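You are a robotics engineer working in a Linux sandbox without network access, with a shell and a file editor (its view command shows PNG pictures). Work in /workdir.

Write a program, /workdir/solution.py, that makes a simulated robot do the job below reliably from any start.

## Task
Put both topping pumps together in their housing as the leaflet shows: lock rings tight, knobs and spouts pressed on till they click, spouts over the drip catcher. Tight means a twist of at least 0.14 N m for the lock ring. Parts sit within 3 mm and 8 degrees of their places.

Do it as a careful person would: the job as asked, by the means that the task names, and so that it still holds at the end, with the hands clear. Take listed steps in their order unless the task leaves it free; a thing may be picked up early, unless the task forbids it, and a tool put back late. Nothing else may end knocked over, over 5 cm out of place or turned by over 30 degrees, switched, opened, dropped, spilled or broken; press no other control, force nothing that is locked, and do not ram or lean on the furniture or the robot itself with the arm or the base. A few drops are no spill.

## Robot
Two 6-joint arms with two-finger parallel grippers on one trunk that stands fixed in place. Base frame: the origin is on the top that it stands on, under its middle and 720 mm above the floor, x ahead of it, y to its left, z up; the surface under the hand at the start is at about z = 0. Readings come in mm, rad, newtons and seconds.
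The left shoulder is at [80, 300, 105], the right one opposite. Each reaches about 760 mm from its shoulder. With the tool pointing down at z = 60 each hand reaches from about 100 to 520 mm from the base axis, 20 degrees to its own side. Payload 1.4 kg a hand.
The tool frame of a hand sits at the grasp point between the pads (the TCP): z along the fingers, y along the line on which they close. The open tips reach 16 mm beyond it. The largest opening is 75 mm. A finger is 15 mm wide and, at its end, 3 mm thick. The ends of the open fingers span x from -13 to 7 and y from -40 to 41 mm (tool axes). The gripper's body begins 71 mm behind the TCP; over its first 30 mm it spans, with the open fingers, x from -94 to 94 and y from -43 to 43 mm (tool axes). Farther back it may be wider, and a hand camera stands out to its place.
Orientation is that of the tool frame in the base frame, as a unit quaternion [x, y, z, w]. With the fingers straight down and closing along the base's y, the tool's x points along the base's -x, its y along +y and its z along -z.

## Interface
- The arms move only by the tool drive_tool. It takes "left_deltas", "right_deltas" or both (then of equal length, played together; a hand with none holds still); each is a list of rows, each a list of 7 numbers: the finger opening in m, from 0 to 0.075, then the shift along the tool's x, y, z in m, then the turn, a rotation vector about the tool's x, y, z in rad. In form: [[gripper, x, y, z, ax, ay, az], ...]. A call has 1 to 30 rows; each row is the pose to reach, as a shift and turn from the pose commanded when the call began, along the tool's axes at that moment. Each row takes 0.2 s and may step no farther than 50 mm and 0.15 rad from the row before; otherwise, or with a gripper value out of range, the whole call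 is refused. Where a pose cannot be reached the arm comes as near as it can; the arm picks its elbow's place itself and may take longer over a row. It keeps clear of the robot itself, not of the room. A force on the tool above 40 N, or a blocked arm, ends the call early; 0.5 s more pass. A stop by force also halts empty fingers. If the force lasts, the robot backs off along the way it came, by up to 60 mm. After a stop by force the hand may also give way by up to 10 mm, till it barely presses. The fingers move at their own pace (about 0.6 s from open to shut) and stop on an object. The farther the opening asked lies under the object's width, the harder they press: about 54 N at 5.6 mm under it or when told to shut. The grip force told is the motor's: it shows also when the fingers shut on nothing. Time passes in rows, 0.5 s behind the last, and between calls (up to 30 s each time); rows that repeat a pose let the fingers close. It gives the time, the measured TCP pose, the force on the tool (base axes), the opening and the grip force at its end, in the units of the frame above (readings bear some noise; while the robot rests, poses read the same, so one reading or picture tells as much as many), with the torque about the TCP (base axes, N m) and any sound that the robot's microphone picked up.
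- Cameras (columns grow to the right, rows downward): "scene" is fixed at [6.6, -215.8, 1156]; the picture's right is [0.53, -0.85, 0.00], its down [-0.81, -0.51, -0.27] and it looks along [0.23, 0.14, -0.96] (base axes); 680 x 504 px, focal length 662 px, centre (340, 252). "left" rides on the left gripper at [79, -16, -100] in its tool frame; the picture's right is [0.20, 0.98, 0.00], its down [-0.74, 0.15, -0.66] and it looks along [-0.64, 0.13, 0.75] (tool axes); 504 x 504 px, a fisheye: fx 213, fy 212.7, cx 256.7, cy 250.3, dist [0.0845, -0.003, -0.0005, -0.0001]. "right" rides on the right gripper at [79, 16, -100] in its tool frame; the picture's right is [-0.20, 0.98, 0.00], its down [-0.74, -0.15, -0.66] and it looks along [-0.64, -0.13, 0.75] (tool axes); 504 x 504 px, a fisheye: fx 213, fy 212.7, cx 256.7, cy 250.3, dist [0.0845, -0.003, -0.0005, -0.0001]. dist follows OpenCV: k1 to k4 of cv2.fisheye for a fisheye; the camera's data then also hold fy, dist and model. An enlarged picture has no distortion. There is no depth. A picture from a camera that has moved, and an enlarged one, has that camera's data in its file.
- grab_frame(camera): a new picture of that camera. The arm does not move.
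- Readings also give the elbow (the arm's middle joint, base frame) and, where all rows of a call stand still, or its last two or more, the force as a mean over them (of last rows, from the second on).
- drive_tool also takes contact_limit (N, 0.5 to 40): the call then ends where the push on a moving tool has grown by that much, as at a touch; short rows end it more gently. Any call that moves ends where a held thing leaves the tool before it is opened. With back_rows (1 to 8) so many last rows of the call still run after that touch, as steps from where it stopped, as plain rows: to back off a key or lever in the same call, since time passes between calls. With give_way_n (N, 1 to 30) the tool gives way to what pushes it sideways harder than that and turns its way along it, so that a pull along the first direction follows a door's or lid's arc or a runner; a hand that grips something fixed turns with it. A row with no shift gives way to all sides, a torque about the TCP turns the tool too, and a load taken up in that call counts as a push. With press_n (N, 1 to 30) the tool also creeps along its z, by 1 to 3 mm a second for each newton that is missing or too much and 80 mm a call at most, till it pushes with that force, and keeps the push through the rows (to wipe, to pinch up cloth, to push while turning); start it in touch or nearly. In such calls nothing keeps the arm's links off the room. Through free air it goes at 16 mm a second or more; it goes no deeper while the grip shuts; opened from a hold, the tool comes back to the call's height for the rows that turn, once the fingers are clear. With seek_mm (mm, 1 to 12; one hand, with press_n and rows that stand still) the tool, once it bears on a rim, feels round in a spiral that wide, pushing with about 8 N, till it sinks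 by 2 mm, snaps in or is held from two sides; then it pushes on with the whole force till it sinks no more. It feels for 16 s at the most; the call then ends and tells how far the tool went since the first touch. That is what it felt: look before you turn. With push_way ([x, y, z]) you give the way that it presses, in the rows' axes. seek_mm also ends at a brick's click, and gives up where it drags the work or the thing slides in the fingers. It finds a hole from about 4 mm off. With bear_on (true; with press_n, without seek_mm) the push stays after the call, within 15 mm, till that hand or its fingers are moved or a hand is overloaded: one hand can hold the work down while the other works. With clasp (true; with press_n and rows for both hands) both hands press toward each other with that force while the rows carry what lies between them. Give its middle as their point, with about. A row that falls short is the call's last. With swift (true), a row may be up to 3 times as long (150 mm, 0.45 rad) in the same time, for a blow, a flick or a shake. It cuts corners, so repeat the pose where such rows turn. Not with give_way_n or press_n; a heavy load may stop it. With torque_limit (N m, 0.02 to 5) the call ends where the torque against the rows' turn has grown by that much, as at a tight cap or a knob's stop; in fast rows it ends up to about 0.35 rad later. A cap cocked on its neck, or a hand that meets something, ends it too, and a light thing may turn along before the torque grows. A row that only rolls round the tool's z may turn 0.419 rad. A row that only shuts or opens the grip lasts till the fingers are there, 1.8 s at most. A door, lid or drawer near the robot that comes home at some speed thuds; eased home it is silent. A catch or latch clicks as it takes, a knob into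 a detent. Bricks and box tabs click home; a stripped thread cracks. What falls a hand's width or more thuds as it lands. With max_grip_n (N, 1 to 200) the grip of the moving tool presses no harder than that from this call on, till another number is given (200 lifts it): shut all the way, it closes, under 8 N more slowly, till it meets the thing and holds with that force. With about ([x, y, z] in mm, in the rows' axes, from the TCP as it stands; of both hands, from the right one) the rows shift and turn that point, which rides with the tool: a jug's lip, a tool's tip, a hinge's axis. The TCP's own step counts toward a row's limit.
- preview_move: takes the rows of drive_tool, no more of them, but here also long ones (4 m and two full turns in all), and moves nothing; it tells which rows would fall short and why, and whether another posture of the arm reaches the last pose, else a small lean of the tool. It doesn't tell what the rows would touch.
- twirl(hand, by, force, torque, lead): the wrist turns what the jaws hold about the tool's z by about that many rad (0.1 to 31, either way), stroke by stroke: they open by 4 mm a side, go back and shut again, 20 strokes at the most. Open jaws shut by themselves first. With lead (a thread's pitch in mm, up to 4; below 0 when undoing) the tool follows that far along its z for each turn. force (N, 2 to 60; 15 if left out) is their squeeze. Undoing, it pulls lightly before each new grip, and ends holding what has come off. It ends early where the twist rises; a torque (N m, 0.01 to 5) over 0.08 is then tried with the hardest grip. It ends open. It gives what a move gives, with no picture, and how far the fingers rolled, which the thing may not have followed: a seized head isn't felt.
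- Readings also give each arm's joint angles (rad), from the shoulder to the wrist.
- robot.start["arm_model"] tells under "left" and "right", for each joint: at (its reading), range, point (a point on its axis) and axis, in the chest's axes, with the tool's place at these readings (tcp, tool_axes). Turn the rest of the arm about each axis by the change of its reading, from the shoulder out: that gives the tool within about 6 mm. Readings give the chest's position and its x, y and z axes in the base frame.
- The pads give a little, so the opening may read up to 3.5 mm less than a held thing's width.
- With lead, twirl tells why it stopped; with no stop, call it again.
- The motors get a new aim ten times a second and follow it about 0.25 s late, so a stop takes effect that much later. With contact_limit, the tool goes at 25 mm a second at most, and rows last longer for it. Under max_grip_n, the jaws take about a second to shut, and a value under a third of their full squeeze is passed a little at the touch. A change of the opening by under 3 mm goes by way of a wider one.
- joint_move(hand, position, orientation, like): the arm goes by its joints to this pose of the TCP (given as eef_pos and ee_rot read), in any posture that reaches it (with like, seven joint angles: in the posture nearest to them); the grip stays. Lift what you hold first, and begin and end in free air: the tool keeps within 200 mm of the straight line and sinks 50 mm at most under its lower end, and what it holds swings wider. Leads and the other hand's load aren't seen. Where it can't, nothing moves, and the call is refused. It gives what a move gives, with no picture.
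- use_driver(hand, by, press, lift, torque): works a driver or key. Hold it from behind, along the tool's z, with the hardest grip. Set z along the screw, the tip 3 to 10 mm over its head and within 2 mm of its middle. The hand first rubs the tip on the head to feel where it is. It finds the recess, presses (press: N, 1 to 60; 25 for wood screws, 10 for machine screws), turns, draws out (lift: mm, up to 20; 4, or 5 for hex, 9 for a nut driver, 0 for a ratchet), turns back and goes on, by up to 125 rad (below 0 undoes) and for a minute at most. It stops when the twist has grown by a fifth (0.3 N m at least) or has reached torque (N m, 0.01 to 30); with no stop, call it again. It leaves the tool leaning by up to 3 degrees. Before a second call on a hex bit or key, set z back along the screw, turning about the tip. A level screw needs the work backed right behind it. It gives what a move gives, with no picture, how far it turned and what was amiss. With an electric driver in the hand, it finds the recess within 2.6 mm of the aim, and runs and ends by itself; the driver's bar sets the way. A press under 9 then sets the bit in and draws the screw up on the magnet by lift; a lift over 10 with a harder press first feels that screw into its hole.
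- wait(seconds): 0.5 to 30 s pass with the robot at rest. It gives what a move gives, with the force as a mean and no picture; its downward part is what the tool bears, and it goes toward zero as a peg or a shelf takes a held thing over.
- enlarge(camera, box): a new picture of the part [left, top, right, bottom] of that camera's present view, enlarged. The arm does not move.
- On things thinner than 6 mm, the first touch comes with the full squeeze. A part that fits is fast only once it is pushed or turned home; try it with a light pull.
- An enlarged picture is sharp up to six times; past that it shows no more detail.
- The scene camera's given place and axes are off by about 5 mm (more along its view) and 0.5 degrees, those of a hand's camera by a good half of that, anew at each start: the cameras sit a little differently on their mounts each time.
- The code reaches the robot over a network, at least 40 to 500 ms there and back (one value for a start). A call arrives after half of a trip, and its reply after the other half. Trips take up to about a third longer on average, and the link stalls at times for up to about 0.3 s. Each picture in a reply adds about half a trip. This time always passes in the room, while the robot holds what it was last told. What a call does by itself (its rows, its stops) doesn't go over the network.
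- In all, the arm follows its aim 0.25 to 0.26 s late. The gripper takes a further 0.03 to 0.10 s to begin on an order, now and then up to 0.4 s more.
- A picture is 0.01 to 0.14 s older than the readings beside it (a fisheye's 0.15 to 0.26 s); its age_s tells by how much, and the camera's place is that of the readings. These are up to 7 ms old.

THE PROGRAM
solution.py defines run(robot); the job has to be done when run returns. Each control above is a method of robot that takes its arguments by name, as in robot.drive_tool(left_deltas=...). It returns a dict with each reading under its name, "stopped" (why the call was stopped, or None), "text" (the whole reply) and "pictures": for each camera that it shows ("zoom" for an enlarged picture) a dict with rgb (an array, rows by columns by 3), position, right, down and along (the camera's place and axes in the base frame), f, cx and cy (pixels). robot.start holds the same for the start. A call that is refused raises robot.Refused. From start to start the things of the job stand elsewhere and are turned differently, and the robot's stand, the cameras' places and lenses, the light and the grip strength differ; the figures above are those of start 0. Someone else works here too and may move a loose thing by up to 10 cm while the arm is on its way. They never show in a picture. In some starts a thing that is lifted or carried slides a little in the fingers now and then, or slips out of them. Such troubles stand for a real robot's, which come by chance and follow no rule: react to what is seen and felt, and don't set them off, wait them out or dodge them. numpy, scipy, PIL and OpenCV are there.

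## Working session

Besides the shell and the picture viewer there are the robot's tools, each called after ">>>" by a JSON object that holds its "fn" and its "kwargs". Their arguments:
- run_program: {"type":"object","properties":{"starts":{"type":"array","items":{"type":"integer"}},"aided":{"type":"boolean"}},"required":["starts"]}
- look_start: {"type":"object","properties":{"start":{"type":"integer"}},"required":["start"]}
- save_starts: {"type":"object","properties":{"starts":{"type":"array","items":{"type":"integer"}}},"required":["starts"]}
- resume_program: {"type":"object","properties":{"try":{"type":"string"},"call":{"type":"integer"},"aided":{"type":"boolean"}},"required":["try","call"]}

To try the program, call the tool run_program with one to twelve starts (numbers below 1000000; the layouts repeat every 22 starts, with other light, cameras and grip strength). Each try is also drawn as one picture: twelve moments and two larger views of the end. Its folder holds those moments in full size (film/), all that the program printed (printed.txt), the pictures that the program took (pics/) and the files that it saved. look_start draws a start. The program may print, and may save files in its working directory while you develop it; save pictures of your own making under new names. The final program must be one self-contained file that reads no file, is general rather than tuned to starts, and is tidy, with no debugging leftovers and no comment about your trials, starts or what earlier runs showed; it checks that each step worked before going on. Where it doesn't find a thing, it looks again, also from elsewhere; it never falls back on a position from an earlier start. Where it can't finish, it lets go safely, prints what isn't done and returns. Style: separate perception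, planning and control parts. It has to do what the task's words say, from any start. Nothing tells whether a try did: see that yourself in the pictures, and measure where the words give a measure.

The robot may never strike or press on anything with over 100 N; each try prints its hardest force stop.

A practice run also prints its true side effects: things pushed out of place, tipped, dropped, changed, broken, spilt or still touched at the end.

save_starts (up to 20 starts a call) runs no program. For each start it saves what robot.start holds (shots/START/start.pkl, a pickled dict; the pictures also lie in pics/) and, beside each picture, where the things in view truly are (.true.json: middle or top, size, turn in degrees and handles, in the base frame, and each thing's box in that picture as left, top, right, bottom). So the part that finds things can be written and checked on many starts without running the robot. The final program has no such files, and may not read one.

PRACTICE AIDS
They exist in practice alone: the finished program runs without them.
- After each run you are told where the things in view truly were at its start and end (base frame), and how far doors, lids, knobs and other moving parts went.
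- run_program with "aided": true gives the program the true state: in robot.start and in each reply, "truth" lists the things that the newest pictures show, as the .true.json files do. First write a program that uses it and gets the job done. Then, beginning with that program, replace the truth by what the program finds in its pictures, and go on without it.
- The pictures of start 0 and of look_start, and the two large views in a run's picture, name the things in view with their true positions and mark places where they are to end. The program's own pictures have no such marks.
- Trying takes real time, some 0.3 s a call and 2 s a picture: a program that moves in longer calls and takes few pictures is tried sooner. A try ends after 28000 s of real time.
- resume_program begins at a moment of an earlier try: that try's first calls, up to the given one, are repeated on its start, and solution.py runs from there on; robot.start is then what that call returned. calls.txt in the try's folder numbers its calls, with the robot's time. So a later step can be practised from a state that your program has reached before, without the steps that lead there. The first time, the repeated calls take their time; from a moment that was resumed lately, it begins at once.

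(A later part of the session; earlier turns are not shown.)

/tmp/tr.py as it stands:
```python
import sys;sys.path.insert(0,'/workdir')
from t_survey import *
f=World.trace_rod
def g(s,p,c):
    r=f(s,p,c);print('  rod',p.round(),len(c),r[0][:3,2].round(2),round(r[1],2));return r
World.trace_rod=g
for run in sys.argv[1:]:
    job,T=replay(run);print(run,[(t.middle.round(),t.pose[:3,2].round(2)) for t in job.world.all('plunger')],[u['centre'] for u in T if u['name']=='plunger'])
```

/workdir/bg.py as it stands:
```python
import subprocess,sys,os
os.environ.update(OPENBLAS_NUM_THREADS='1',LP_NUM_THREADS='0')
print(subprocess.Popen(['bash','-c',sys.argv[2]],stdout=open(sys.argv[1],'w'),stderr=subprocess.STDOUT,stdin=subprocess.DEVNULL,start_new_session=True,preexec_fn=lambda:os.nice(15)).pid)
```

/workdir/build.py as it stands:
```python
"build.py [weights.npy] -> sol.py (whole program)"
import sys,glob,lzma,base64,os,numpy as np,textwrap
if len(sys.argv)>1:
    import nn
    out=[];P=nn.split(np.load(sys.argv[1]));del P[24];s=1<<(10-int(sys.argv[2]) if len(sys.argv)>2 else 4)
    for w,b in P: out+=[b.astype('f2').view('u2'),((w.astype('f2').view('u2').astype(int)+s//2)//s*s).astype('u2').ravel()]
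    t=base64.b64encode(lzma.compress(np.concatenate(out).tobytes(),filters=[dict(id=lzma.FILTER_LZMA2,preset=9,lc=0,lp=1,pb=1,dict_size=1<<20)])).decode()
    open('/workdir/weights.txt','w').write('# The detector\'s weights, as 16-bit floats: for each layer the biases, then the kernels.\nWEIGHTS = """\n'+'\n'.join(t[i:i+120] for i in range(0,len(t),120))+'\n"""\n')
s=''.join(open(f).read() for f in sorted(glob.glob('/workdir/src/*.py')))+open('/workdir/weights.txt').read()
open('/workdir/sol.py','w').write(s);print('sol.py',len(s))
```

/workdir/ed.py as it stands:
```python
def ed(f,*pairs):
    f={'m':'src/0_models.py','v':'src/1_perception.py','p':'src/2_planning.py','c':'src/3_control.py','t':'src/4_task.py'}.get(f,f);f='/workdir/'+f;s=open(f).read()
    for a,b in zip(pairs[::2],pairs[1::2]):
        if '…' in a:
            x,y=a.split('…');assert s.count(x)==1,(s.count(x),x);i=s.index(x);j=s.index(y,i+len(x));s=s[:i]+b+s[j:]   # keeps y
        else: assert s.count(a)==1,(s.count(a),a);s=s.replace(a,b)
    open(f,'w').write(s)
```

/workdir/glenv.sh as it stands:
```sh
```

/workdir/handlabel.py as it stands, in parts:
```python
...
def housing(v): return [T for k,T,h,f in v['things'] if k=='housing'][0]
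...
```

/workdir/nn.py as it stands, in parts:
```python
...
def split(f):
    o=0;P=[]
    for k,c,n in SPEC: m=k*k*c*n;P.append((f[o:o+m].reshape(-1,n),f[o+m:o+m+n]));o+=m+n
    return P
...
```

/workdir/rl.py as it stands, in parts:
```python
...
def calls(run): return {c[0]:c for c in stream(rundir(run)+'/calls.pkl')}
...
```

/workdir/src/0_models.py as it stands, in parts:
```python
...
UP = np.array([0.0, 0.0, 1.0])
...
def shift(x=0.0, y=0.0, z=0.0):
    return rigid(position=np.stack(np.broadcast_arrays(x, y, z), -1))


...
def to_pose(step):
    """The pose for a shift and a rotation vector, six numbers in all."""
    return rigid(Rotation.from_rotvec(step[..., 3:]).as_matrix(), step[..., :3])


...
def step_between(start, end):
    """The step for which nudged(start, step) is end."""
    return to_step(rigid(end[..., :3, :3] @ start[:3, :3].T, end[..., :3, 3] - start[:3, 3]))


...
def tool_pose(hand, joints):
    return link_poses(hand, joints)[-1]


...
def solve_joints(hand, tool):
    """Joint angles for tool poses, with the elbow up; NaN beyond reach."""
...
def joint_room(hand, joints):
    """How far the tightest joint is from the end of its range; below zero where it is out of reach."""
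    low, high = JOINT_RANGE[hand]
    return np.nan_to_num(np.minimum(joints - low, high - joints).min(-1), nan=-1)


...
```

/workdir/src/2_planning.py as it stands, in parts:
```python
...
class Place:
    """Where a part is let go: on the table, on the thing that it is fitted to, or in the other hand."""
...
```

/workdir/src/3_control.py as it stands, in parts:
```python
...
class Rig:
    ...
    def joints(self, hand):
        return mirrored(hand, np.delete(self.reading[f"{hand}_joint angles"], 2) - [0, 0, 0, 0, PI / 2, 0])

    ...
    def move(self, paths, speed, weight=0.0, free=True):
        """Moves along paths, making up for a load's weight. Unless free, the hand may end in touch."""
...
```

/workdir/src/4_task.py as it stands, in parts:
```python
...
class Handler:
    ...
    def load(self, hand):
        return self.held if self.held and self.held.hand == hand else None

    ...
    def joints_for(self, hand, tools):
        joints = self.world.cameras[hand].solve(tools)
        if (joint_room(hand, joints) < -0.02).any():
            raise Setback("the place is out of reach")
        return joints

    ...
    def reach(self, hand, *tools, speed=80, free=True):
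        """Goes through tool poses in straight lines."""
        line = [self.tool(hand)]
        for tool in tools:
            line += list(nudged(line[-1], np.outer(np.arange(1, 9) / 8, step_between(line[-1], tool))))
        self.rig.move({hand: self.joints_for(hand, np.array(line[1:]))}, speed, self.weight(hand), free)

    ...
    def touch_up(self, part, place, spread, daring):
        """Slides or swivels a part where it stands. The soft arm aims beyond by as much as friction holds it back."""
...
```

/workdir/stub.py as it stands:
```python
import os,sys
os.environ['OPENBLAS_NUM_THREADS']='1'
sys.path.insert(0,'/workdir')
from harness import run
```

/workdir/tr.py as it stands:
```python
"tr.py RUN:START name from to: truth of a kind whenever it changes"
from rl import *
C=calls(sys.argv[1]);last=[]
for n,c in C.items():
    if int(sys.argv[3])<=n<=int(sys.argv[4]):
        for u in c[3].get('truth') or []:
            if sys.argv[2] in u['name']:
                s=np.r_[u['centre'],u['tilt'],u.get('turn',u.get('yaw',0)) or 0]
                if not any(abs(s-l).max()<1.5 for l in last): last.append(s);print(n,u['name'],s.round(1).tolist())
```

```bash
cd /workdir; grep -v "look\|  travel\|approach" runs/033_start254/log.txt | sed -n 12,75p | cut -c1-200; python3 tr.py 033:254 housing 0 345
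```

```text
  22   25.6  . l 22  [181.3 130.6 209.3] F [ 0.2 -0.3 -1.3] T [-0.01, 0.03, -0.03] w 75.0  
  22   25.6  . r 22  [ 184.  -130.4  209.4] F [-0.1 -1.3 -1.3] T [0.02, 0.01, 0.02] w 74.8  
  25   31.0  . l 21  [478.4 241.  206.6] F [-0.8  0.2 -0.7] T [-0.02, 0.03, 0.0] w 75.0  
  25   31.0  . r 21  [ 480.7 -239.9  207.5] F [-3.3  0.  -2.4] T [-0.03, -0.02, -0.01] w 74.8  
  28   33.8  . l 8  [317.7 193.6 211.8] F [ 1.  -0.7  1.1] T [0.01, -0.05, 0.05] w 75.0  
  28   33.8  . r 8  [ 314.1 -194.5  208.2] F [ 1.2 -0.4  0.4] T [0.02, 0.02, -0.04] w 74.8  
  31   37.2  . l 10  [362.  485.  180.3] F [-1.6 -0.5 -0.7] T [-0.01, -0.04, 0.01] w 75.0  
  31   37.2  . r 10  [ 363.7 -483.7  179.3] F [-3.6 -0.2 -2.1] T [-0.02, 0.0, 0.01] w 74.8  
  34   40.7  . l 11  [ 87.9 497.  206.8] F [0.7 0.2 0.2] T [0.05, -0.03, 0.02] w 75.0  
  34   40.7  . r 11  [  88.8 -501.   207.9] F [1.6 0.  0.1] T [-0.01, 0.01, 0.01] w 74.8  
  36   40.7 survey [ 5.1 -0.6  0.   0.   0.  -5.9] housing [-0.1 -0.4  0. ] 0/0; left board @[344. 118.  22.] 0; right board @[ 353. -388.   22.] 0; leaflet @[ 612. -128.  144.] 0; jar [0.1 1.  0.7] 9
  36   40.7 post_watcher right _ [ 183.3 -135.1   41. ]
  37   53.0   . l 14  [265.4 103.  149.6] F [-0.3  0.2 -0.3] T [0.03, 0.01, 0.01] w 75.0  
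  37   53.0 take <housing right from [ 183. -135.   41.] to [ 203. -135.    0.] w10.0 g[-40.  -28.9  77. ] gz[-0.2  0.  -1. ] tilt 10/10>
  38   56.4    . r 14  [154.2 -94.1 132.2] F [ 1.1 -0.3  0.8] T [0.01, -0.03, 0.0] w 37.0  
  39   56.4   seen ['r29']  
  40   58.6   . r 6  [152.3 -85.1  77.9] F [-0.1 -0.6  0.7] T [0.01, -0.02, -0.01] w 37.0  
  41   58.6   seen ['r22']  
  42   59.9  . r 1 {'max_grip_n': 50} [152.2 -85.6  76.3] F [-0.1  0.1  0.4] T [-0.02, -0.24, 0.09] w 9.9  
  43   61.9 . r 7  [154.8 -86.6  75.6] F [-8.7  1.1  1.4] T [-0.08, -0.89, 0.03] w 10.7  
  44   64.6 . r 11  [156.6 -87.   76. ] F [-14.8  -1.1   1.5] T [0.03, -1.31, 0.03] w 10.8  
  45   69.4 . r 21  [157.8 -86.2  75.1] F [-16.9   3.    5.6] T [-0.26, -1.0, -0.01] w 10.9  
  46   75.4 . r 27  [159.9 -85.6  75.2] F [-18.3   4.4   5.1] T [-0.67, -0.88, -0.26] w 10.8  
  46   75.4 let_go housing
  47   77.4  . r 7  [156.3 -84.3  75.5] F [-3.9  3.   4.2] T [-0.17, -0.64, -0.08] w 10.8  
  48   78.3  . r 1  [157.5 -85.9  74.2] F [-1.4  1.6  1.2] T [0.03, 0.01, -0.02] w 37.9  
  48   78.3 back_off right
  49   80.1  . r 6  [160.1 -98.2 123. ] F [-0.5  0.1 -1.3] T [-0.01, 0.02, -0.01] w 37.9  
  52   80.1 seen ['s9', 'l8', 'r27']  
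  52   80.1 post_watcher right _ [ 185.3 -133.5   41. ]
  52   80.1 take <housing right from [ 185. -133.   41.] to [ 205. -133.    0.] w10.0 g[-40.  -28.9  77. ] gz[-0.2  0.  -1. ] tilt 10/10>
  53   82.3    . r 3  [155.7 -92.9 131.5] F [ 0.2  0.3 -0.7] T [0.02, 0.06, 0.01] w 37.9  
  54   82.3   seen ['r26']  
  55   84.4   . r 6  [155.  -82.   78.7] F [-0.8  0.   0.9] T [-0.01, 0.04, -0.01] w 37.9  
  56   84.4   seen ['r22']  
  57   85.9   . r 3  [154.5 -82.9  77.8] F [ 0.4  0.  -0.3] T [0.0, 0.02, -0.01] w 37.9  
  58   85.9   seen ['r21']  
  59   87.2  . r 1 {'max_grip_n': 50} [154.8 -82.4  77.9] F [1.4 0.9 1.7] T [-0.31, 0.35, 0.04] w 9.8  
  60   89.2 . r 7  [157.5 -83.3  77.1] F [-9.1 -1.2 -0.9] T [0.07, -0.89, 0.01] w 10.5  
  61   91.9 . r 11  [159.2 -83.5  77.2] F [-14.3  -0.2   0.9] T [0.2, -1.07, 0.11] w 10.9  
  62   96.5 . r 20  [161.5 -82.   76.7] F [-15.2   2.    3.1] T [-0.52, -0.9, -0.08] w 10.8  
  63  102.3 . r 26  [163.7 -81.1  76.6] F [-18.9   3.5   3.4] T [-0.36, -0.82, -0.25] w 10.8  
  63  102.3 let_go housing
  64  104.0  . r 6  [160.2 -79.7  77. ] F [-2.4  0.9  0. ] T [0.14, -0.58, -0.06] w 10.8  
  65  105.0  . r 1  [160.6 -80.2  77. ] F [-0.2  0.6 -0.2] T [0.04, 0.03, 0.03] w 38.0  
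  65  105.0 back_off right
  66  106.8  . r 6  [163.5 -91.1 127.6] F [ 0.4  0.4 -1.4] T [0.0, 0.0, 0.01] w 38.0  
  69  106.8 seen ['s9', 'l11', 'r25']  
  69  106.8 post_watcher right _ [ 188.2 -131.1   41. ]
  69  106.8 take <housing right from [ 188. -131.   41.] to [ 207. -131.    0.] w10.0 g[-40.  -28.9  77. ] gz[-0.2  0.  -1. ] tilt 10/10>
  70  109.0    . r 3  [160.  -89.4 132.1] F [0.5 0.2 0.4] T [0.0, 0.04, 0.04] w 38.0  
  71  109.0   seen ['r23']  
  72  111.1   . r 6  [157.4 -80.2  79.2] F [0.4 0.4 0.5] T [-0.01, 0.03, 0.01] w 38.0  
  73  111.1   seen ['r21']  
  74  112.6   . r 3  [157.4 -80.   77.1] F [0.8 0.1 0.3] T [0.01, 0.03, -0.01] w 38.0  
  75  112.6   seen ['r19']  
  76  113.9  . r 1 {'max_grip_n': 50} [158.9 -80.2  76.1] F [ 0.3 -1.9 -0.4] T [0.21, 0.25, 0.06] w 9.9  
  77  115.9 . r 7  [161.8 -81.2  75.4] F [-8.5  1.   0.2] T [-0.05, -0.98, 0.01] w 10.7  
  78  118.6 . r 11  [162.8 -81.3  75.7] F [-13.    1.2   0.2] T [-0.17, -1.11, 0.07] w 10.8  
  79  123.0 . r 19  [165.3 -80.   75.3] F [-14.8   2.3   2.5] T [-0.73, -0.92, -0.19] w 10.9  
  80  128.8 . r 26  [166.7 -79.9  75.2] F [-18.2   4.2   5.2] T [-0.26, -0.79, -0.14] w 10.9  
  80  128.8 let_go housing
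  81  130.5  . r 6  [163.6 -78.6  75.2] F [-5.1  0.8  1.5] T [0.32, -0.81, -0.02] w 10.9  
  82  131.5  . r 1  [166.7 -80.   74.8] F [-1.9 -0.9 -0.6] T [0.02, 0.01, -0.03] w 37.8  
0 pump housing [179.0, -133.0, 41.0, 0.0, -88.0]
46 pump housing [181.0, -132.0, 41.0, 0.0, -89.0]
62 pump housing [183.0, -130.0, 41.0, 0.0, -90.0]
79 pump housing [185.0, -128.0, 41.0, 0.0, -91.0]
94 pump housing [189.0, -126.0, 41.0, 0.0, -93.0]
111 pump housing [190.0, -124.0, 41.0, 0.0, -94.0]
127 pump housing [195.0, -121.0, 41.0, 0.0, -97.0]
335 pump housing [195.0, -119.0, 41.0, 0.0, -97.0]
```

```bash
cd /workdir; grep -v "look\|  travel\|approach" runs/033_start254/log.txt | awk '$1>=119 && $1<=135' | cut -c1-170;  grep -n "SETBACK\|plan <\|take <" runs/033_start254/log.txt | cut -c1-190
```

```text
 119  185.1    . r 3  [168.8 -82.2 131.9] F [1.4 2.  0.4] T [0.03, 0.03, 0.01] w 37.6  
 120  185.1   seen ['r24'] spring [  5.2 -14.2  11.5] 110/90 
 121  187.1   . r 6  [167.8 -72.7  78.1] F [ 0.1 -0.1  0.5] T [0.0, 0.04, 0.01] w 37.6  
 122  187.1   seen ['r18'] spring [  5.7 -14.5  11.6] 110/90 
 123  188.6  . r 1 {'max_grip_n': 50} [168.6 -73.   78.2] F [-0.3 -1.5  0.1] T [0.19, 0.11, 0.12] w 10.0  
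 124  190.3 . r 6  [171.2 -74.2  77.6] F [-7.4 -1.4  0.1] T [0.03, -0.86, 0.02] w 10.8  
 125  192.9 . r 10  [172.2 -74.3  77.1] F [-12.6   2.9  -0.3] T [-0.62, -0.97, 0.04] w 10.7  
 126  197.1 . r 18  [173.  -74.3  77.1] F [-12.6   3.9   1.8] T [-0.67, -0.86, -0.01] w 10.6  
 127  202.6 . r 25  [179.3 -71.4  77.2] F [-15.2   2.1   3. ] T [-0.01, -0.65, -0.18] w 11.0  
 127  202.6 let_go housing
 128  204.4  . r 6  [176.1 -70.1  77.5] F [-4.  -0.7  0. ] T [-0.06, -0.59, -0.12] w 10.2  
 129  205.4  . r 1  [176.4 -70.2  77.4] F [-0.9  0.1  0.7] T [0.0, -0.02, -0.02] w 38.8  
 129  205.4 back_off right
 130  207.1  . r 6  [177.  -82.2 128.5] F [-0.3 -0.2 -1.2] T [0.03, 0.01, 0.01] w 38.8  
 133  207.1 seen ['s8', 'l10', 'r25'] spring [  5.4 -14.8  11.7] 111/90 
 133  207.1 post_watcher right _ [ 199.6 -122.8   41. ]
 134  209.4   . l 4  [246.8 143.4 193.1] F [ 0.9 -0.3  0. ] T [0.02, 0.0, 0.03] w 75.0  
 134  209.4 take <housing right from [ 200. -123.   41.] to [ 211. -112.    0.] w10.0 g[-40.  -28.9  77. ] gz[-0.2  0.  -1. ] tilt 10/10>
 135  210.6    . r 3  [174.5 -79.2 131.4] F [ 0.8  0.2 -0.8] T [0.0, 0.03, 0.03] w 37.1  
26:  37   53.0 take <housing right from [ 183. -135.   41.] to [ 203. -135.    0.] w10.0 g[-40.  -28.9  77. ] gz[-0.2  0.  -1. ] tilt 10/10>
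49:  52   80.1 take <housing right from [ 185. -133.   41.] to [ 205. -133.    0.] w10.0 g[-40.  -28.9  77. ] gz[-0.2  0.  -1. ] tilt 10/10>
75:  69  106.8 take <housing right from [ 188. -131.   41.] to [ 207. -131.    0.] w10.0 g[-40.  -28.9  77. ] gz[-0.2  0.  -1. ] tilt 10/10>
101:  86  133.3 take <housing right from [ 190. -129.   41.] to [ 209. -129.    0.] w10.0 g[-40.  -28.9  77. ] gz[-0.2  0.  -1. ] tilt 10/10>
124: 101  157.5 take <housing right from [ 193. -127.   41.] to [ 211. -127.    0.] w10.0 g[-40.  -28.9  77. ] gz[-0.2  0.  -1. ] tilt 10/10>
150: 118  182.9 take <housing right from [ 195. -126.   41.] to [ 213. -126.    0.] w10.0 g[-40.  -28.9  77. ] gz[-0.2  0.  -1. ] tilt 10/10>
174: 134  209.4 take <housing right from [ 200. -123.   41.] to [ 211. -112.    0.] w10.0 g[-40.  -28.9  77. ] gz[-0.2  0.  -1. ] tilt 10/10>
200: 151  233.8 take <housing right from [ 200. -123.   41.] to [ 211. -112.    0.] w10.0 g[-40.  -28.9  77. ] gz[-0.2  0.  -1. ] tilt 10/10>
226: 168  258.7 take <housing right from [ 200. -123.   41.] to [ 210. -112.    0.] w10.0 g[-40.  -28.9  77. ] gz[-0.2  0.  -1. ] tilt 10/10>
252: 185  283.7 take <housing right from [ 200. -123.   41.] to [ 210. -112.   -0.] w10.0 g[-40.  -28.9  77. ] gz[-0.2  0.  -1. ] tilt 10/10>
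278: 202  308.9 take <housing right from [ 200. -123.   41.] to [ 210. -112.    0.] w10.0 g[-40.  -28.9  77. ] gz[-0.2  0.  -1. ] tilt 10/10>
301: 217  332.5 take <housing right from [ 200. -123.   41.] to [ 210. -112.    0.] w10.0 g[-40.  -28.9  77. ] gz[-0.2  0.  -1. ] tilt 10/10>
324: 232  356.4 take <housing right from [ 200. -122.   41.] to [ 210. -112.    0.] w10.0 g[-40.  -28.9  77. ] gz[-0.2  0.  -1. ] tilt 10/10>
350: 249  381.6 take <housing right from [ 200. -122.   41.] to [ 210. -112.    0.] w10.0 g[-40.  -28.9  77. ] gz[-0.2  0.  -1. ] tilt 10/10>
376: 266  406.1 take <housing right from [ 199. -122.   41.] to [ 210. -111.    0.] w10.0 g[-40.  -28.9  77. ] gz[-0.2  0.  -1. ] tilt 10/10>
399: 281  429.9 take <housing right from [ 200. -122.   41.] to [ 210. -112.    0.] w10.0 g[-40.  -28.9  77. ] gz[-0.2  0.  -1. ] tilt 10/10>
420: 296  453.9 SETBACK GIVEUP housing
422: 296  453.9  plan <catcher right from [ 269. -585.    9.] to [ 132. -114.    9.] w39.0 g[-0. -0. 20.] gz[ 0.  0. -1.] tilt 0/0> 0.3s
425: 296  453.9  take <catcher right from [ 269. -585.    9.] to [ 132. -114.    9.] w39.0 g[-0. -0. 20.] gz[ 0.  0. -1.] tilt 0/0>
447: 309  480.9     SETBACK the catcher slid in the fingers
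453: 312  480.9  plan <catcher right from [ 134. -109.   31.] to [ 132. -114.    9.] w38.1 g[-0.3  0.9 26.8] gz[ 0.  -0.1 -1. ] tilt 1/4> 0.3s
```

```bash
cd /workdir; (. ./glenv.sh; python3 bg.py label.log 'python3 label.py 033:237 033:221 033:203 033:218 033:209 033:213 033:201'); grep -v "look\|  travel\|approach" runs/033_start254/log.txt | awk '$1>=290' | cut -c1-170 | head -60; python3 tr.py 033:254 catcher 280 345
```

```text
16833
 290  449.4 . r 24  [178.2 -67.4  76.3] F [-9.1 -3.5  6.4] T [-0.55, -0.81, 0.15] w 10.2  
 290  449.4 let_go housing
 291  451.1  . r 6  [176.  -68.2  76.5] F [-1.6 -1.2 -0.1] T [0.16, -0.43, 0.05] w 10.0  
 292  452.1  . r 1  [176.5 -67.1  76.4] F [-0.3  0.6  0.7] T [0.0, -0.01, 0.04] w 38.0  
 292  452.1 back_off right
 293  453.9  . r 6  [174.9 -74.5 127.9] F [-0.2 -1.5 -0.4] T [-0.02, -0.01, 0.02] w 38.0  
 296  453.9 seen ['s6', 'l11', 'r25'] spring [  4.3 -17.2  12.7] 112/90 
 296  453.9 SETBACK GIVEUP housing
 296  453.9 make_move
 296  453.9  plan <catcher right from [ 269. -585.    9.] to [ 132. -114.    9.] w39.0 g[-0. -0. 20.] gz[ 0.  0. -1.] tilt 0/0> 0.3s
 296  453.9  post_watcher right _ [ 132.3 -113.8   82. ]
 296  453.9  take <catcher right from [ 269. -585.    9.] to [ 132. -114.    9.] w39.0 g[-0. -0. 20.] gz[ 0.  0. -1.] tilt 0/0>
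 297  461.2     . r 27  [ 260.4 -583.5   70.7] F [-1.7  3.1 -1.6] T [-0.01, 0.0, 0.01] w 50.0  
 298  461.2    seen ['r7'] spring [  4.2 -17.2  12.7] 112/90 
 299  463.2    . r 6  [ 262.1 -583.4   20.4] F [ 0.4 -1.1  2.9] T [-0.01, 0.06, 0.04] w 50.0  
 300  463.2    seen ['r6'] spring [  4.2 -17.2  12.7] 112/90 
 301  464.7    . r 3  [ 262.5 -583.1   20.1] F [-0.4 -0.5  3.6] T [0.06, 0.07, -0.01] w 50.0  
 302  464.7    seen ['r6'] spring [  4.2 -17.2  12.7] 112/90 
 303  466.0   . r 1 {'max_grip_n': 50} [ 262.5 -582.9   20.2] F [-0.9 -0.5  3.5] T [0.09, 0.02, 0.01] w 38.1  
 304  467.8   . r 6  [ 263.  -580.4   59.1] F [ 0.4 -0.3 -0.5] T [-0.01, 0.02, 0.04] w 38.1  
 304  467.8  put_in catcher <catcher right from [ 269. -585.    9.] to [ 132. -114.    9.] w39.0 g[-0. -0. 20.] gz[ 0.  0. -1.] tilt 0/0> 0
 305  476.5    . r 30  [ 247.5 -195.9  214.2] F [ 0.7 -1.   0.4] T [-0.03, 0.03, -0.03] w 38.1  
 306  480.9    . r 19  [127.  -95.6  47.2] F [-0.5  0.9 -0.2] T [0.01, -0.01, -0.02] w 38.1  
 306  480.9   slip_in catcher <catcher right from [ 269. -585.    9.] to [ 132. -114.    9.] w39.0 g[-0. -0. 20.] gz[ 0.  0. -1.] tilt 0/0>
 306  480.9    align <catcher right from [ 269. -585.    9.] to [ 132. -114.    9.] w39.0 g[-0. -0. 20.] gz[ 0.  0. -1.] tilt 0/0> 14.0
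 309  480.9     seen ['s7', 'l6', 'r8'] spring [-1.3  3.8  0.2] 90/90; *catcher [-1.2 -1.  -1. ] 4/5 ev 3.1
 309  480.9     SETBACK the catcher slid in the fingers
 312  480.9   seen ['s7', 'l6', 'r8'] spring [-1.4  3.8  0.2] 90/90; *catcher [-1.3 -1.  -1.2] 5/5 ev 3.1
 312  480.9   check_seat body 0 _
 312  480.9 recover
 312  480.9 make_move
 312  480.9  plan <catcher right from [ 134. -109.   31.] to [ 132. -114.    9.] w38.1 g[-0.3  0.9 26.8] gz[ 0.  -0.1 -1. ] tilt 1/4> 0.3s
 312  480.9  post_watcher right _ [ 132.3 -113.8   82. ]
 313  486.6    . l 13  [262.4 -25.1 224.9] F [-0.2  1.1  0. ] T [-0.04, 0.01, 0.03] w 75.0  
 313  486.6  put_in catcher <catcher right from [ 134. -109.   31.] to [ 132. -114.    9.] w38.1 g[-0.3  0.9 26.8] gz[ 0.  -0.1 -1. ] tilt 1/4> 0
 314  488.2    . r 5  [123.8 -98.5  51.1] F [ 1.6  0.2 -0.7] T [0.03, -0.01, 0.0] w 38.1  
 314  488.2   slip_in catcher <catcher right from [ 134. -109.   31.] to [ 132. -114.    9.] w38.1 g[-0.3  0.9 26.8] gz[ 0.  -0.1 -1. ] tilt 1/4>
 314  488.2    align <catcher right from [ 134. -109.   31.] to [ 132. -114.    9.] w38.1 g[-0.3  0.9 26.8] gz[ 0.  -0.1 -1. ] tilt 1/4> 14.0
 317  488.2     seen ['s9', 'l3', 'r11'] spring [-1.6  4.1  0.4] 90/90; *catcher [-0.7  0.3 -0.4] 1/1 ev 1.9
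 318  492.4    . r 13  [ 123.3 -104.6   43.9] F [-0.2 -0.3  0.2] T [0.01, -0.05, 0.01] w 38.1  
 319  496.3    . r 17  [124.2 -99.5  40. ] F [-1.6  2.3  6.3] T [-0.51, -0.01, -0.15] w 38.2  
 320  497.5    . r 3  [ 123.4 -101.3   47.3] F [ 0.4  0.1 -0.6] T [0.03, -0.03, 0.03] w 38.2  
 320  497.5    align <catcher right from [ 133. -112.   35.] to [ 132. -114.    9.] w38.1 g[-0.3  0.9 26.8] gz[ 0.  -0.1 -1. ] tilt 5/4> 14.0
 323  497.5     seen ['s10', 'l3', 'r9'] spring [-1.6  4.1  0.4] 90/90; *catcher [-0.9 -0.8  1.4] 1/4 ev 1.7
 324  501.3    . r 11  [123.8 -93.4  45.3] F [-1.5  0.4  2.5] T [-0.19, 0.01, -0.04] w 38.2  
 325  505.4    . r 18  [123.2 -95.8  38.5] F [-1.  -1.7  3. ] T [0.23, -0.03, 0.04] w 38.1  
 326  506.8    . r 4  [124.3 -95.7  46.8] F [-1.3  1.4 -1.3] T [0.05, 0.0, -0.02] w 38.1  
 326  506.8    align <catcher right from [ 132. -115.   32.] to [ 132. -114.    9.] w38.1 g[-0.3  0.9 26.8] gz[ 0.  -0.1 -1. ] tilt 4/5> 14.0
 329  506.8     seen ['s9', 'l5', 'r12'] spring [-1.6  4.2  0.4] 90/90; *catcher [-0.2  0.1 -0.1] 2/2 ev 2.2
 330  509.0     . r 3  [124.5 -98.8  48.6] F [ 0.5 -0.2 -1.5] T [-0.01, -0.04, 0.05] w 38.1  
 333  509.0     seen ['s10', 'l4', 'r12'] spring [-1.6  4.2  0.5] 90/90; *catcher [-0.1 -0.4 -0.2] 0/2 ev 1.9
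 334  513.0    . r 12  [ 121.9 -103.    45.4] F [ 0.3 -0.2 -1.2] T [0.03, -0.01, 0.02] w 38.1  
 335  517.2    . r 18  [122.8 -98.1  37.3] F [-1.3  3.3  4.6] T [-0.51, -0.02, -0.09] w 38.3  
 335  517.2   let_go catcher
 336  518.1    . r 2  [122.9 -98.1  37.2] F [-1.9  0.9  2.5] T [-0.24, -0.04, -0.09] w 38.3  
 337  519.1    . r 1  [123.  -96.5  37.2] F [-0.5  0.3  1.1] T [-0.03, -0.01, 0.03] w 50.5  
 337  519.1   back_off right
 338  520.9    . r 6  [119.8 -94.   90.7] F [-0.4  0.6 -0.6] T [0.04, -0.02, 0.0] w 50.5  
 341  520.9   seen ['s7', 'l6', 'r14'] spring [-1.5  3.9  0.5] 90/90 
 341  520.9   check_seat catcher 0 _
280 drip catcher [269.0, -582.0, 10.0, 0.0, 168.0]
304 drip catcher [270.0, -579.0, 48.0, 1.0, 168.0]
305 drip catcher [246.0, -201.0, 198.0, 25.0, 2.0]
306 drip catcher [131.0, -107.0, 32.0, 5.0, 83.0]
314 drip catcher [129.0, -111.0, 35.0, 1.0, 83.0]
318 drip catcher [127.0, -117.0, 29.0, 8.0, 83.0]
319 drip catcher [129.0, -112.0, 24.0, 4.0, 83.0]
320 drip catcher [129.0, -113.0, 31.0, 4.0, 83.0]
324 drip catcher [127.0, -105.0, 29.0, 10.0, 83.0]
325 drip catcher [129.0, -108.0, 22.0, 2.0, 83.0]
326 drip catcher [129.0, -108.0, 30.0, 2.0, 83.0]
330 drip catcher [129.0, -111.0, 33.0, 2.0, 83.0]
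334 drip catcher [125.0, -115.0, 30.0, 10.0, 83.0]
335 drip catcher [128.0, -111.0, 21.0, 1.0, 83.0]
337 drip catcher [128.0, -111.0, 19.0, 0.0, 83.0]
```

```bash
cd /workdir; python3 - <<'E'
from rl import *
import sol,harness
from sol import *
np.set_printoptions(suppress=True,precision=2,linewidth=200)
C=calls('033:254');job=harness.load('runs/033_start254/ck36.pkl');rig=job.rig;h='right'
rig.reading=C[42][3];aim=tool_pose(h,rig.joints(h));T0=aim
for n in range(43,48):
    d=np.array(C[n][2]['right_deltas'])[-1];aim=aim@to_pose(np.r_[d[1:4]*1000,d[4:]]);rig.reading=C[n][3];q=rig.joints(h)
    print(n,'aim',step_between(T0,aim),'is',step_between(T0,tool_pose(h,q)),'q',q,'qa',solve_joints(h,aim),'room',joint_room(h,solve_joints(h,aim)).round(2))
    print('   ',[l for l in C[n][3]['text'].split('\n') if 'right joints allow' in l or 'reach' in l])
print(JOINT_STIFFNESS)
E
```

```text
43 aim [20.09 -0.65 -1.53 -0.   -0.    0.  ] is [ 2.71 -1.   -0.83 -0.    0.04  0.01] q [ 1.16 -0.14  2.13  0.98 -0.12 -0.53] qa [ 1.13 -0.12  2.13  0.96 -0.08 -0.57] room 0.57
    ["right joints allow a turn about the tool's z of: [2.793, -1.571]"]
44 aim [37.39  0.34 -0.81 -0.   -0.05 -0.01] is [ 4.58 -1.02  0.11 -0.    0.07  0.01] q [ 1.14 -0.12  2.12  1.   -0.14 -0.55] qa [ 1.1  -0.11  2.11  0.94 -0.05 -0.59] room 0.59
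    ["right joints allow a turn about the tool's z of: [2.793, -1.396]"]
45 aim [52.77  1.32 -1.01  0.   -0.12 -0.02] is [ 5.75 -0.74 -1.19 -0.    0.06  0.  ] q [ 1.14 -0.12  2.12  0.99 -0.14 -0.54] qa [ 1.09 -0.11  2.12  0.9   0.01 -0.61] room 0.64
    ["right joints allow a turn about the tool's z of: [2.793, -1.396]"]
46 aim [66.97  2.01  0.11  0.   -0.18 -0.02] is [ 7.64 -0.38 -1.1   0.01  0.05 -0.01] q [ 1.14 -0.13  2.13  0.98 -0.13 -0.54] qa [ 1.07 -0.11  2.13  0.86  0.07 -0.63] room 0.67
    ["right joints allow a turn about the tool's z of: [2.793, -1.396]"]
47 aim [ 7.7  -1.01 -2.5   0.01  0.05 -0.  ] is [ 4.17  1.59 -0.31  0.02  0.06 -0.01] q [ 1.15 -0.14  2.13  0.97 -0.14 -0.53] qa [ 1.13 -0.13  2.13  0.98 -0.13 -0.54] room 0.56
    ["right joints allow a turn about the tool's z of: [2.793, -1.571]"]
[80000. 80000. 80000. 10000. 10000. 10000.]
```

```bash
cd /workdir; cat > e.py <<'E'
from ed import ed
ed('t','''            for _ in range(4):
                self.reach(move.hand, aim, speed=25, free=False)
''','''            for _ in range(7):
                self.rig.move({move.hand: self.joints_for(move.hand, aim[None])}, 25, free=False)
''','''        if gap < 9:
            housing.lift…    def make_move''','''        if not (free := gap >= 9 or daring > 0):
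            housing.lift = 0.0
            self.touch_up(housing, Place(shift(*(17 - gap) * way + 3 * UP) @ housing.pose, 0.0), None, daring)
        return free

''')
E
python3 e.py; python3 build.py ema_i.npy; cat sol.py stub.py > solution.py; cp cfg.json cfg_full.json; echo '{"patience":8,"skip":1,"turns":[0,1],"until":"jar"}' > cfg.json
for r in 237 203 218 221; do echo == $r; grep -n "SETBACK\|plan <" runs/033_start$r/log.txt | cut -c1-170 | grep -B1 SETBACK; done
```

```text
sol.py 830641
== 237
566: 376  485.5  plan <ring left from [228.   3.   9.] to [335.  18. 134.] w46.0 g[ 5.   0.  17.7] gz[-0.5  0.  -0.9] tilt 30/30> 0.2s
676: 461  663.0   SETBACK the fingers missed it
782: 538  828.1  plan <brown knob left from [365. 323.  20.] to [329. -86. 179.] w36.0 g[ 2.   0.  21.5] gz[-0.5  0.  -0.9] tilt 28/30> 0.2s
815: 563  859.0      SETBACK the brown knob slid in the fingers
--
847: 579  890.6  plan <brown knob right from [150. 100.  13.] to [329. -86. 179.] w36.0 g[-1.4  0.  21.8] gz[ 0.3  0.  -0.9] tilt 20/20> 0.3s
857: 582  904.0    SETBACK the brown knob doesn't lie as planned
--
1066: 715 1078.3  plan <spout right from [ 304. -378.   40.] to [388.  17. 117.] w12.0 g[ -0.9 -17.7  50. ] gz[ 0.5 -0.2 -0.9] tilt 23/30> 1.9s
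1078: 722 1090.1    SETBACK the spout doesn't lie as planned
1081: 722 1090.1  plan <spout right from [ 312. -386.   25.] to [388.  17. 117.] w12.0 g[  0. -17.  50.] gz[-0.  -0.5 -0.9] tilt 11/30> 1.8s
1117: 750 1132.0      SETBACK the spout slid in the fingers
1123: 753 1132.0  plan <spout right from [421.  19. 164.] to [388.  17. 117.] w11.0 g[  0.9 -22.4  45.6] gz[-0.  -0.7 -0.7] tilt 34/42> 2.3s
1145: 770 1157.6      SETBACK the spout slid in the fingers
== 203
485: 320  491.6  plan <ring right from [ 328. -349.   15.] to [ 261. -152.  134.] w46.0 g[ 3.5  0.  15.1] gz[-0.5  0.  -0.9] tilt 18/30> 0.1s
500: 328  504.9    SETBACK the fingers didn't get round the ring
503: 328  504.9  plan <ring right from [ 327. -348.   10.] to [ 261. -152.  134.] w46.0 g[-5.   0.  17.7] gz[ 0.5  0.  -0.9] tilt 33/30> 0.1s
514: 334  513.1    SETBACK the ring doesn't lie as planned
517: 334  513.1  plan <ring right from [ 328. -346.   15.] to [ 261. -152.  134.] w46.0 g[-3.4  0.  18.4] gz[ 0.3  0.  -0.9] tilt 5/20> 0.1s
533: 341  530.6    SETBACK the ring doesn't lie as planned
540: 343  534.9  plan <ring right from [ 329. -347.   14.] to [ 337. -475.    8.] w46.0 g[ 1.7  0.  18.8] gz[-0.2  0.  -1. ] tilt 21/10> 0.7s
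550: 346  540.7    SETBACK the ring doesn't lie as planned
--
989: 645 1080.1  plan <catcher right from [ 394. -674.    9.] to [ 142. -617.    0.] w39.0 g[ -0.  -16.8  22.3] gz[ 0.   0.3 -0.9] tilt 20/20> 0.8s
1003: 652 1091.6    SETBACK the fingers didn't get round the catcher
== 218
521: 349  479.6  plan <ring left from [310. 493.   8.] to [352.  78. 134.] w46.0 g[-3.4  0.  18.4] gz[ 0.3  0.  -0.9] tilt 20/20> 0.1s
531: 352  491.1    SETBACK the ring doesn't lie as planned
534: 352  491.1  plan <ring left from [285. 562.   9.] to [352.  78. 134.] w46.0 g[-3.4  0.  18.4] gz[ 0.3  0.  -0.9] tilt 20/20> 0.1s
543: 354  493.2    SETBACK the ring doesn't lie as planned
== 221
184: 152  248.2  plan <body right from [465.  35.  65.] to [353. -75.  26.] w33.5 g[  3.7  -0.  108.7] gz[-0.6  0.  -0.8] tilt 38/38> 0.5s
210: 165  270.5      SETBACK the body slid in the fingers
--
893: 618 1085.7  plan <spout left from [304. 312.   8.] to [258.   9. 223.] w17.0 g[ 9.5 -0.  17. ] gz[-0.9  0.   0.5] tilt 25/61> 2.9s
905: 625 1100.3    SETBACK the spout doesn't lie as planned
```

>>> {"fn": "run_program", "kwargs": {"starts": [276,298], "aided": true}}

```text
start 276: the program ran to its end; ended at 99 s after 58 calls; force stops 0; side effects: none; picture: runs/034_start276/film.png
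truly, at the start (base frame, mm): pump housing middle [179.0, -133.0, 41.0], turned -88.0 degrees; drip catcher middle [269.0, -582.0, 10.0], turned 168.0 degrees; pump jar middle [361.0, 239.0, 57.0], turned -1.0 degrees; pump body middle [383.0, 76.0, 65.0], turned 145.0 degrees; valve ball middle [556.0, 227.0, 8.0], turned -48.0 degrees; return spring middle [163.0, 150.0, 11.0], turned 90.0 degrees; pump jar middle [523.0, -484.0, 54.0], turned -172.0 degrees; pump body middle [394.0, -328.0, 65.0], turned 83.0 degrees; valve ball middle [408.0, -142.0, 8.0], turned 86.0 degrees; return spring middle [322.0, -149.0, 35.0], turned -175.0 degrees; plunger middle [441.0, -478.0, 50.0], turned -105.0 degrees; lock ring middle [120.0, 112.0, 9.0], turned -120.0 degrees; pump knob middle [324.0, -40.0, 13.0], turned -145.0 degrees; spout middle [431.0, 247.0, 13.0], turned 118.0 degrees; lock ring middle [382.0, -435.0, 17.0], turned -65.0 degrees; pump knob middle [354.0, -214.0, 13.0], turned -36.0 degrees
truly, at the end (base frame, mm): pump housing middle [202.0, -137.0, 41.0], turned -86.0 degrees; drip catcher middle [269.0, -582.0, 10.0], turned 168.0 degrees; pump jar middle [361.0, 239.0, 57.0], turned -1.0 degrees; pump body middle [383.0, 76.0, 65.0], turned 145.0 degrees; return spring middle [163.0, 150.0, 11.0], turned 90.0 degrees; plunger middle [142.0, 215.0, 9.0], turned 85.0 degrees; pump jar middle [523.0, -484.0, 54.0], turned -172.0 degrees; pump body middle [394.0, -328.0, 65.0], turned 83.0 degrees; valve ball middle [408.0, -142.0, 8.0], turned 86.0 degrees; return spring middle [322.0, -149.0, 35.0], turned -175.0 degrees; plunger middle [441.0, -478.0, 50.0], turned -105.0 degrees; pump knob middle [324.0, -40.0, 13.0], turned -145.0 degrees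; lock ring middle [382.0, -435.0, 17.0], turned -65.0 degrees; pump knob middle [354.0, -214.0, 13.0], turned -36.0 degrees; spout middle [217.0, -308.0, 15.0], turned 4.0 degrees
done 0 fitted 0 missing []

start 298: the program ran to its end; ended at 96 s after 57 calls; force stops 0; side effects: none; picture: runs/034_start298/film.png
truly, at the start (base frame, mm): pump housing middle [179.0, -133.0, 41.0], turned -88.0 degrees; drip catcher middle [269.0, -582.0, 10.0], turned 168.0 degrees; pump jar middle [361.0, 239.0, 57.0], turned -1.0 degrees; pump body middle [383.0, 76.0, 65.0], turned 145.0 degrees; valve ball middle [556.0, 227.0, 8.0], turned -48.0 degrees; return spring middle [163.0, 150.0, 11.0], turned 90.0 degrees; plunger middle [142.0, 215.0, 9.0], turned 85.0 degrees; pump jar middle [523.0, -484.0, 54.0], turned -172.0 degrees; pump body middle [394.0, -328.0, 65.0], turned 83.0 degrees; valve ball middle [408.0, -142.0, 8.0], turned 86.0 degrees; return spring middle [322.0, -149.0, 35.0], turned -175.0 degrees; plunger middle [441.0, -478.0, 50.0], turned -105.0 degrees; lock ring middle [120.0, 112.0, 9.0], turned -120.0 degrees; pump knob middle [324.0, -40.0, 13.0], turned -145.0 degrees; spout middle [431.0, 247.0, 13.0], turned 118.0 degrees; lock ring middle [382.0, -435.0, 17.0], turned -65.0 degrees
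truly, at the end (base frame, mm): pump housing middle [199.0, -133.0, 41.0], turned -90.0 degrees; drip catcher middle [269.0, -582.0, 10.0], turned 168.0 degrees; pump jar middle [338.0, 311.0, 50.0], turned 0.0 degrees; pump body middle [383.0, 76.0, 65.0], turned 145.0 degrees; valve ball middle [556.0, 227.0, 8.0], turned -48.0 degrees; return spring middle [163.0, 150.0, 11.0], turned 90.0 degrees; plunger middle [142.0, 215.0, 9.0], turned 85.0 degrees; pump jar middle [523.0, -484.0, 54.0], turned -172.0 degrees; pump body middle [394.0, -328.0, 65.0], turned 83.0 degrees; valve ball middle [408.0, -142.0, 8.0], turned 86.0 degrees; return spring middle [322.0, -149.0, 35.0], turned -175.0 degrees; plunger middle [441.0, -478.0, 50.0], turned -105.0 degrees; lock ring middle [120.0, 112.0, 9.0], turned -120.0 degrees; pump knob middle [324.0, -40.0, 13.0], turned -145.0 degrees; spout middle [431.0, 247.0, 13.0], turned 118.0 degrees; lock ring middle [382.0, -435.0, 17.0], turned -65.0 degrees
done 0 fitted 0 missing []
```

```bash
cd /workdir; cp cfg_full.json cfg.json; f(){ grep -v "look\|  travel\|approach\|align\|  lower <" runs/033_start$1/log.txt | awk -v a=$2 -v b=$3 '$1>=a && $1<=b' | cut -c1-${4:-160}; }; grep "\. r" runs/034_start276/log.txt | awk '$1>=42 && $1<=53' | cut -c1-110; f 237 449 466; echo; f 237 545 563; python3 tr.py 033:237 knob 538 563
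```

```text
  43   67.6  . r 1 {'max_grip_n': 50} [152.  -86.5  77.9] F [-0.2  0.5  0.7] T [0.0, -0.31, 0.08] w 9.8  
  44   69.8 . r 7  [155.5 -87.5  77.5] F [-9.5  0.2 -0.3] T [0.11, -1.06, 0.02] w 10.6  
  45   71.9 . r 7  [158.1 -87.6  79.3] F [-12.3   1.4  -1.5] T [-0.07, -0.86, 0.05] w 10.6  
  46   74.2 . r 8  [160.1 -86.8  79.6] F [-15.5   2.5  -0.6] T [-0.27, -0.67, -0.16] w 10.6  
  47   76.3 . r 7  [167.3 -83.   77.1] F [-16.8   2.5  -0.5] T [0.1, -0.66, -0.41] w 10.5  
  48   78.2 . r 6  [170.3 -86.1  77.2] F [-18.8   4.3   0.2] T [-0.09, -0.6, -0.53] w 10.5  
  49   79.8 . r 4  [177.8 -93.7  77.4] F [-14.    1.2   0.1] T [0.22, -0.35, -0.22] w 10.0  
  50   81.6 . r 5  [178.3 -92.7  77.8] F [-11.6  -0.7  -2.6] T [0.33, -0.04, 0.08] w 10.0  
  51   83.7  . r 7  [175.2 -92.   77.3] F [-1.6  3.2  1. ] T [-0.06, -0.19, 0.08] w 10.0  
  52   84.8  . r 1  [176.1 -92.3  77.3] F [-1.4 -0.5 -0.1] T [0.01, 0.02, 0.01] w 38.0  
  53   86.8  . r 6  [175.2 -99.8 128.6] F [ 0.2  0.4 -1.1] T [0.03, 0.0, -0.03] w 38.0  
 449  642.1   . r 30 {'torque_limit': 0.2} [338.4 -80.2 147.3] F [ 0.4 -0.3 -0.1] T [-0.01, 0.03, 0.07] w 44.8 stopped in row 19 (right hand): the torque grew b
 450  643.1   . r 2  [338.4 -80.3 147.1] F [0.3 0.1 0.1] T [-0.07, 0.1, 0.08] w 44.7  
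 451  644.1   . r 1  [338.2 -80.2 147.1] F [-0.3 -0.1 -0.1] T [0.02, 0.02, 0.04] w 57.6  
 451  644.1  stroke right .. 0.2
 452  647.5   . r 14  [336.2 -80.3 147.3] F [-1.  -1.4 -0.6] T [-0.01, -0.01, -0.01] w 57.6  
 453  649.0   . r 1 {'max_grip_n': 200} [336.4 -79.4 147.7] F [0.2 0.2 0.8] T [-0.02, 0.01, 0.0] w 44.8  
 454  651.5   . r 9 {'torque_limit': 0.2} [337.  -69.  148.4] F [-0.8  1.8  1.1] T [0.1, -0.18, 0.09] w 41.9  
 455  652.7   . r 3  [337.7 -67.  148.8] F [-2.9 -1.6 -1.8] T [0.04, -0.2, 0.0] w 41.3  
 456  653.7   . r 1  [337.  -67.9 148.5] F [-1.5 -1.  -0.6] T [0.01, -0.04, 0.02] w 58.3  
 456  653.7  stroke right .. 0.2
 457  655.7   . r 7  [336.  -78.6 146.6] F [-0.9 -0.7 -0.2] T [0.01, -0.04, 0.01] w 58.3  
 458  657.2   . r 1 {'max_grip_n': 200} [336.8 -78.9 146.7] F [0.1 0.3 0.9] T [0.07, -0.17, 0.03] w 44.7  
 459  660.8   . r 9 {'torque_limit': 0.2} [339.6 -50.2 152.6] F [-0.5  0.9  0.3] T [0.03, 0.0, -0.01] w 0.1 stopped in row 9 (right hand): the held thing left t
 460  661.8   . r 2  [339.8 -50.9 152.2] F [-0.4  0.6  0.1] T [0.06, 0.0, 0.01] w 0.1  
 461  663.0   . r 1  [339.6 -53.7 151.8] F [0.1 0.2 0. ] T [0.05, 0.01, 0.01] w 58.4  
 461  663.0   SETBACK the fingers missed it
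 461  663.0 recover
 461  663.0  back_off right True
 462  664.8   . r 6  [339.6 -80.4 200.4] F [-0.8 -0.5 -1.2] T [-0.02, -0.01, 0.02] w 58.4  
 462  664.8 tighten ring -1
 462  664.8  post_watcher right .. [328.8 -84.7 139.7]
 463  668.2   . r 12  [323.3 -91.7 202.3] F [0.3 0.6 0.8] T [0.02, -0.01, 0.0] w 58.4  
 464  668.2  seen ['r45'] red knob [-0.1 -3.3  1.1] 0/0; spout [-0.6  2.9 -0.3] 92/90; catcher [ 0.4 -2.8 -1.8] 0/0 
 465  670.3  . r 6  [337.1 -82.5 148.5] F [0.  0.5 0.9] T [0.0, 0.0, 0.0] w 58.4  
 465  670.3  stroke right .. 0.2
 466  674.1   . r 16  [337.5 -80.8 145.1] F [-0.8  0.1 -1.1] T [-0.01, 0.01, 0.04] w 58.4  

 545  839.7    seen ['l11'] brown knob [-1.2  3.  -0.6] 2/0; red knob [-0.3 -3.   1.1] 0/0; spout [-2.1  3.3 -0.3] 92/90 
 546  841.1   . l 1 {'max_grip_n': 50} [372.  328.   26.4] F [ 0.  -0.  -0.1] T [0.01, 0.03, 0.0] w 34.0  
 547  842.7   . l 5  [371.5 326.9  68.7] F [-0.5 -0.7  0. ] T [0.0, -0.04, -0.02] w 34.0  
 547  842.7  put_in brown knob <brown knob left from [365. 323.  20.] to [329. -86. 179.] w36.0 g[ 2.   0.  21.5] gz[-0.5  0.  -0.9] tilt 28/31> -1
 548  849.3    . l 30  [436.8 143.5 170.7] F [-5.4  1.7 -2.9] T [-0.02, -0.02, 0.04] w 34.0  
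 549  853.5    . l 18  [328.6 -87.8 252.4] F [-1.2  1.7 -1. ] T [-0.01, 0.0, 0.03] w 34.0  
 549  853.5   insert <brown knob left from [365. 323.  20.] to [329. -86. 179.] w36.0 g[ 2.   0.  21.5] gz[-0.5  0.  -0.9] tilt 28/31> 18.0 0 2
 553  853.5      seen ['s13', 'r35', 'l28', 'l40'] *brown knob [-1.3  0.  -0.3] 3/3; red knob [-0.1 -3.1  1.1] 0/0; spout [-2.   3.3 -0.3] 92/90 ev 1.2
 554  856.3      . l 4  [326.6 -90.7 225.6] F [ 0.   0.1 -1.1] T [0.02, -0.02, -0.02] w 34.0  
 558  856.3      seen ['s13', 'r35', 'l26', 'l39'] *brown knob [ 0.4  1.1 -0.2] 4/1; red knob [-0.2 -3.   1.1] 0/0; spout [-1.8  3.3 -0.3] 92/90 ev 1.6
 559  859.0      . l 4  [325.8 -90.6 230. ] F [-0.4  1.7 -1. ] T [-0.01, -0.03, -0.02] w 34.0  
 563  859.0      seen ['s13', 'r35', 'l26', 'l43'] *brown knob [2.  1.5 0. ] 5/3; red knob [-0.3 -3.   1.1] 0/0; spout [-1.7  3.3 -0.3] 92/90 ev 1.7
 563  859.0      SETBACK the brown knob slid in the fingers
538 pump knob [373.0, 318.0, 21.0, 0.0, 160.0]
538 pump knob [222.0, -556.0, 13.0, 0.0, -154.0]
547 pump knob [372.0, 317.0, 64.0, 1.0, 160.0]
548 pump knob [443.0, 147.0, 161.0, 31.0, -32.0]
549 pump knob [340.0, -87.0, 235.0, 3.0, -127.0]
554 pump knob [337.0, -90.0, 208.0, 1.0, -128.0]
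559 pump knob [335.0, -90.0, 213.0, 3.0, -128.0]
```

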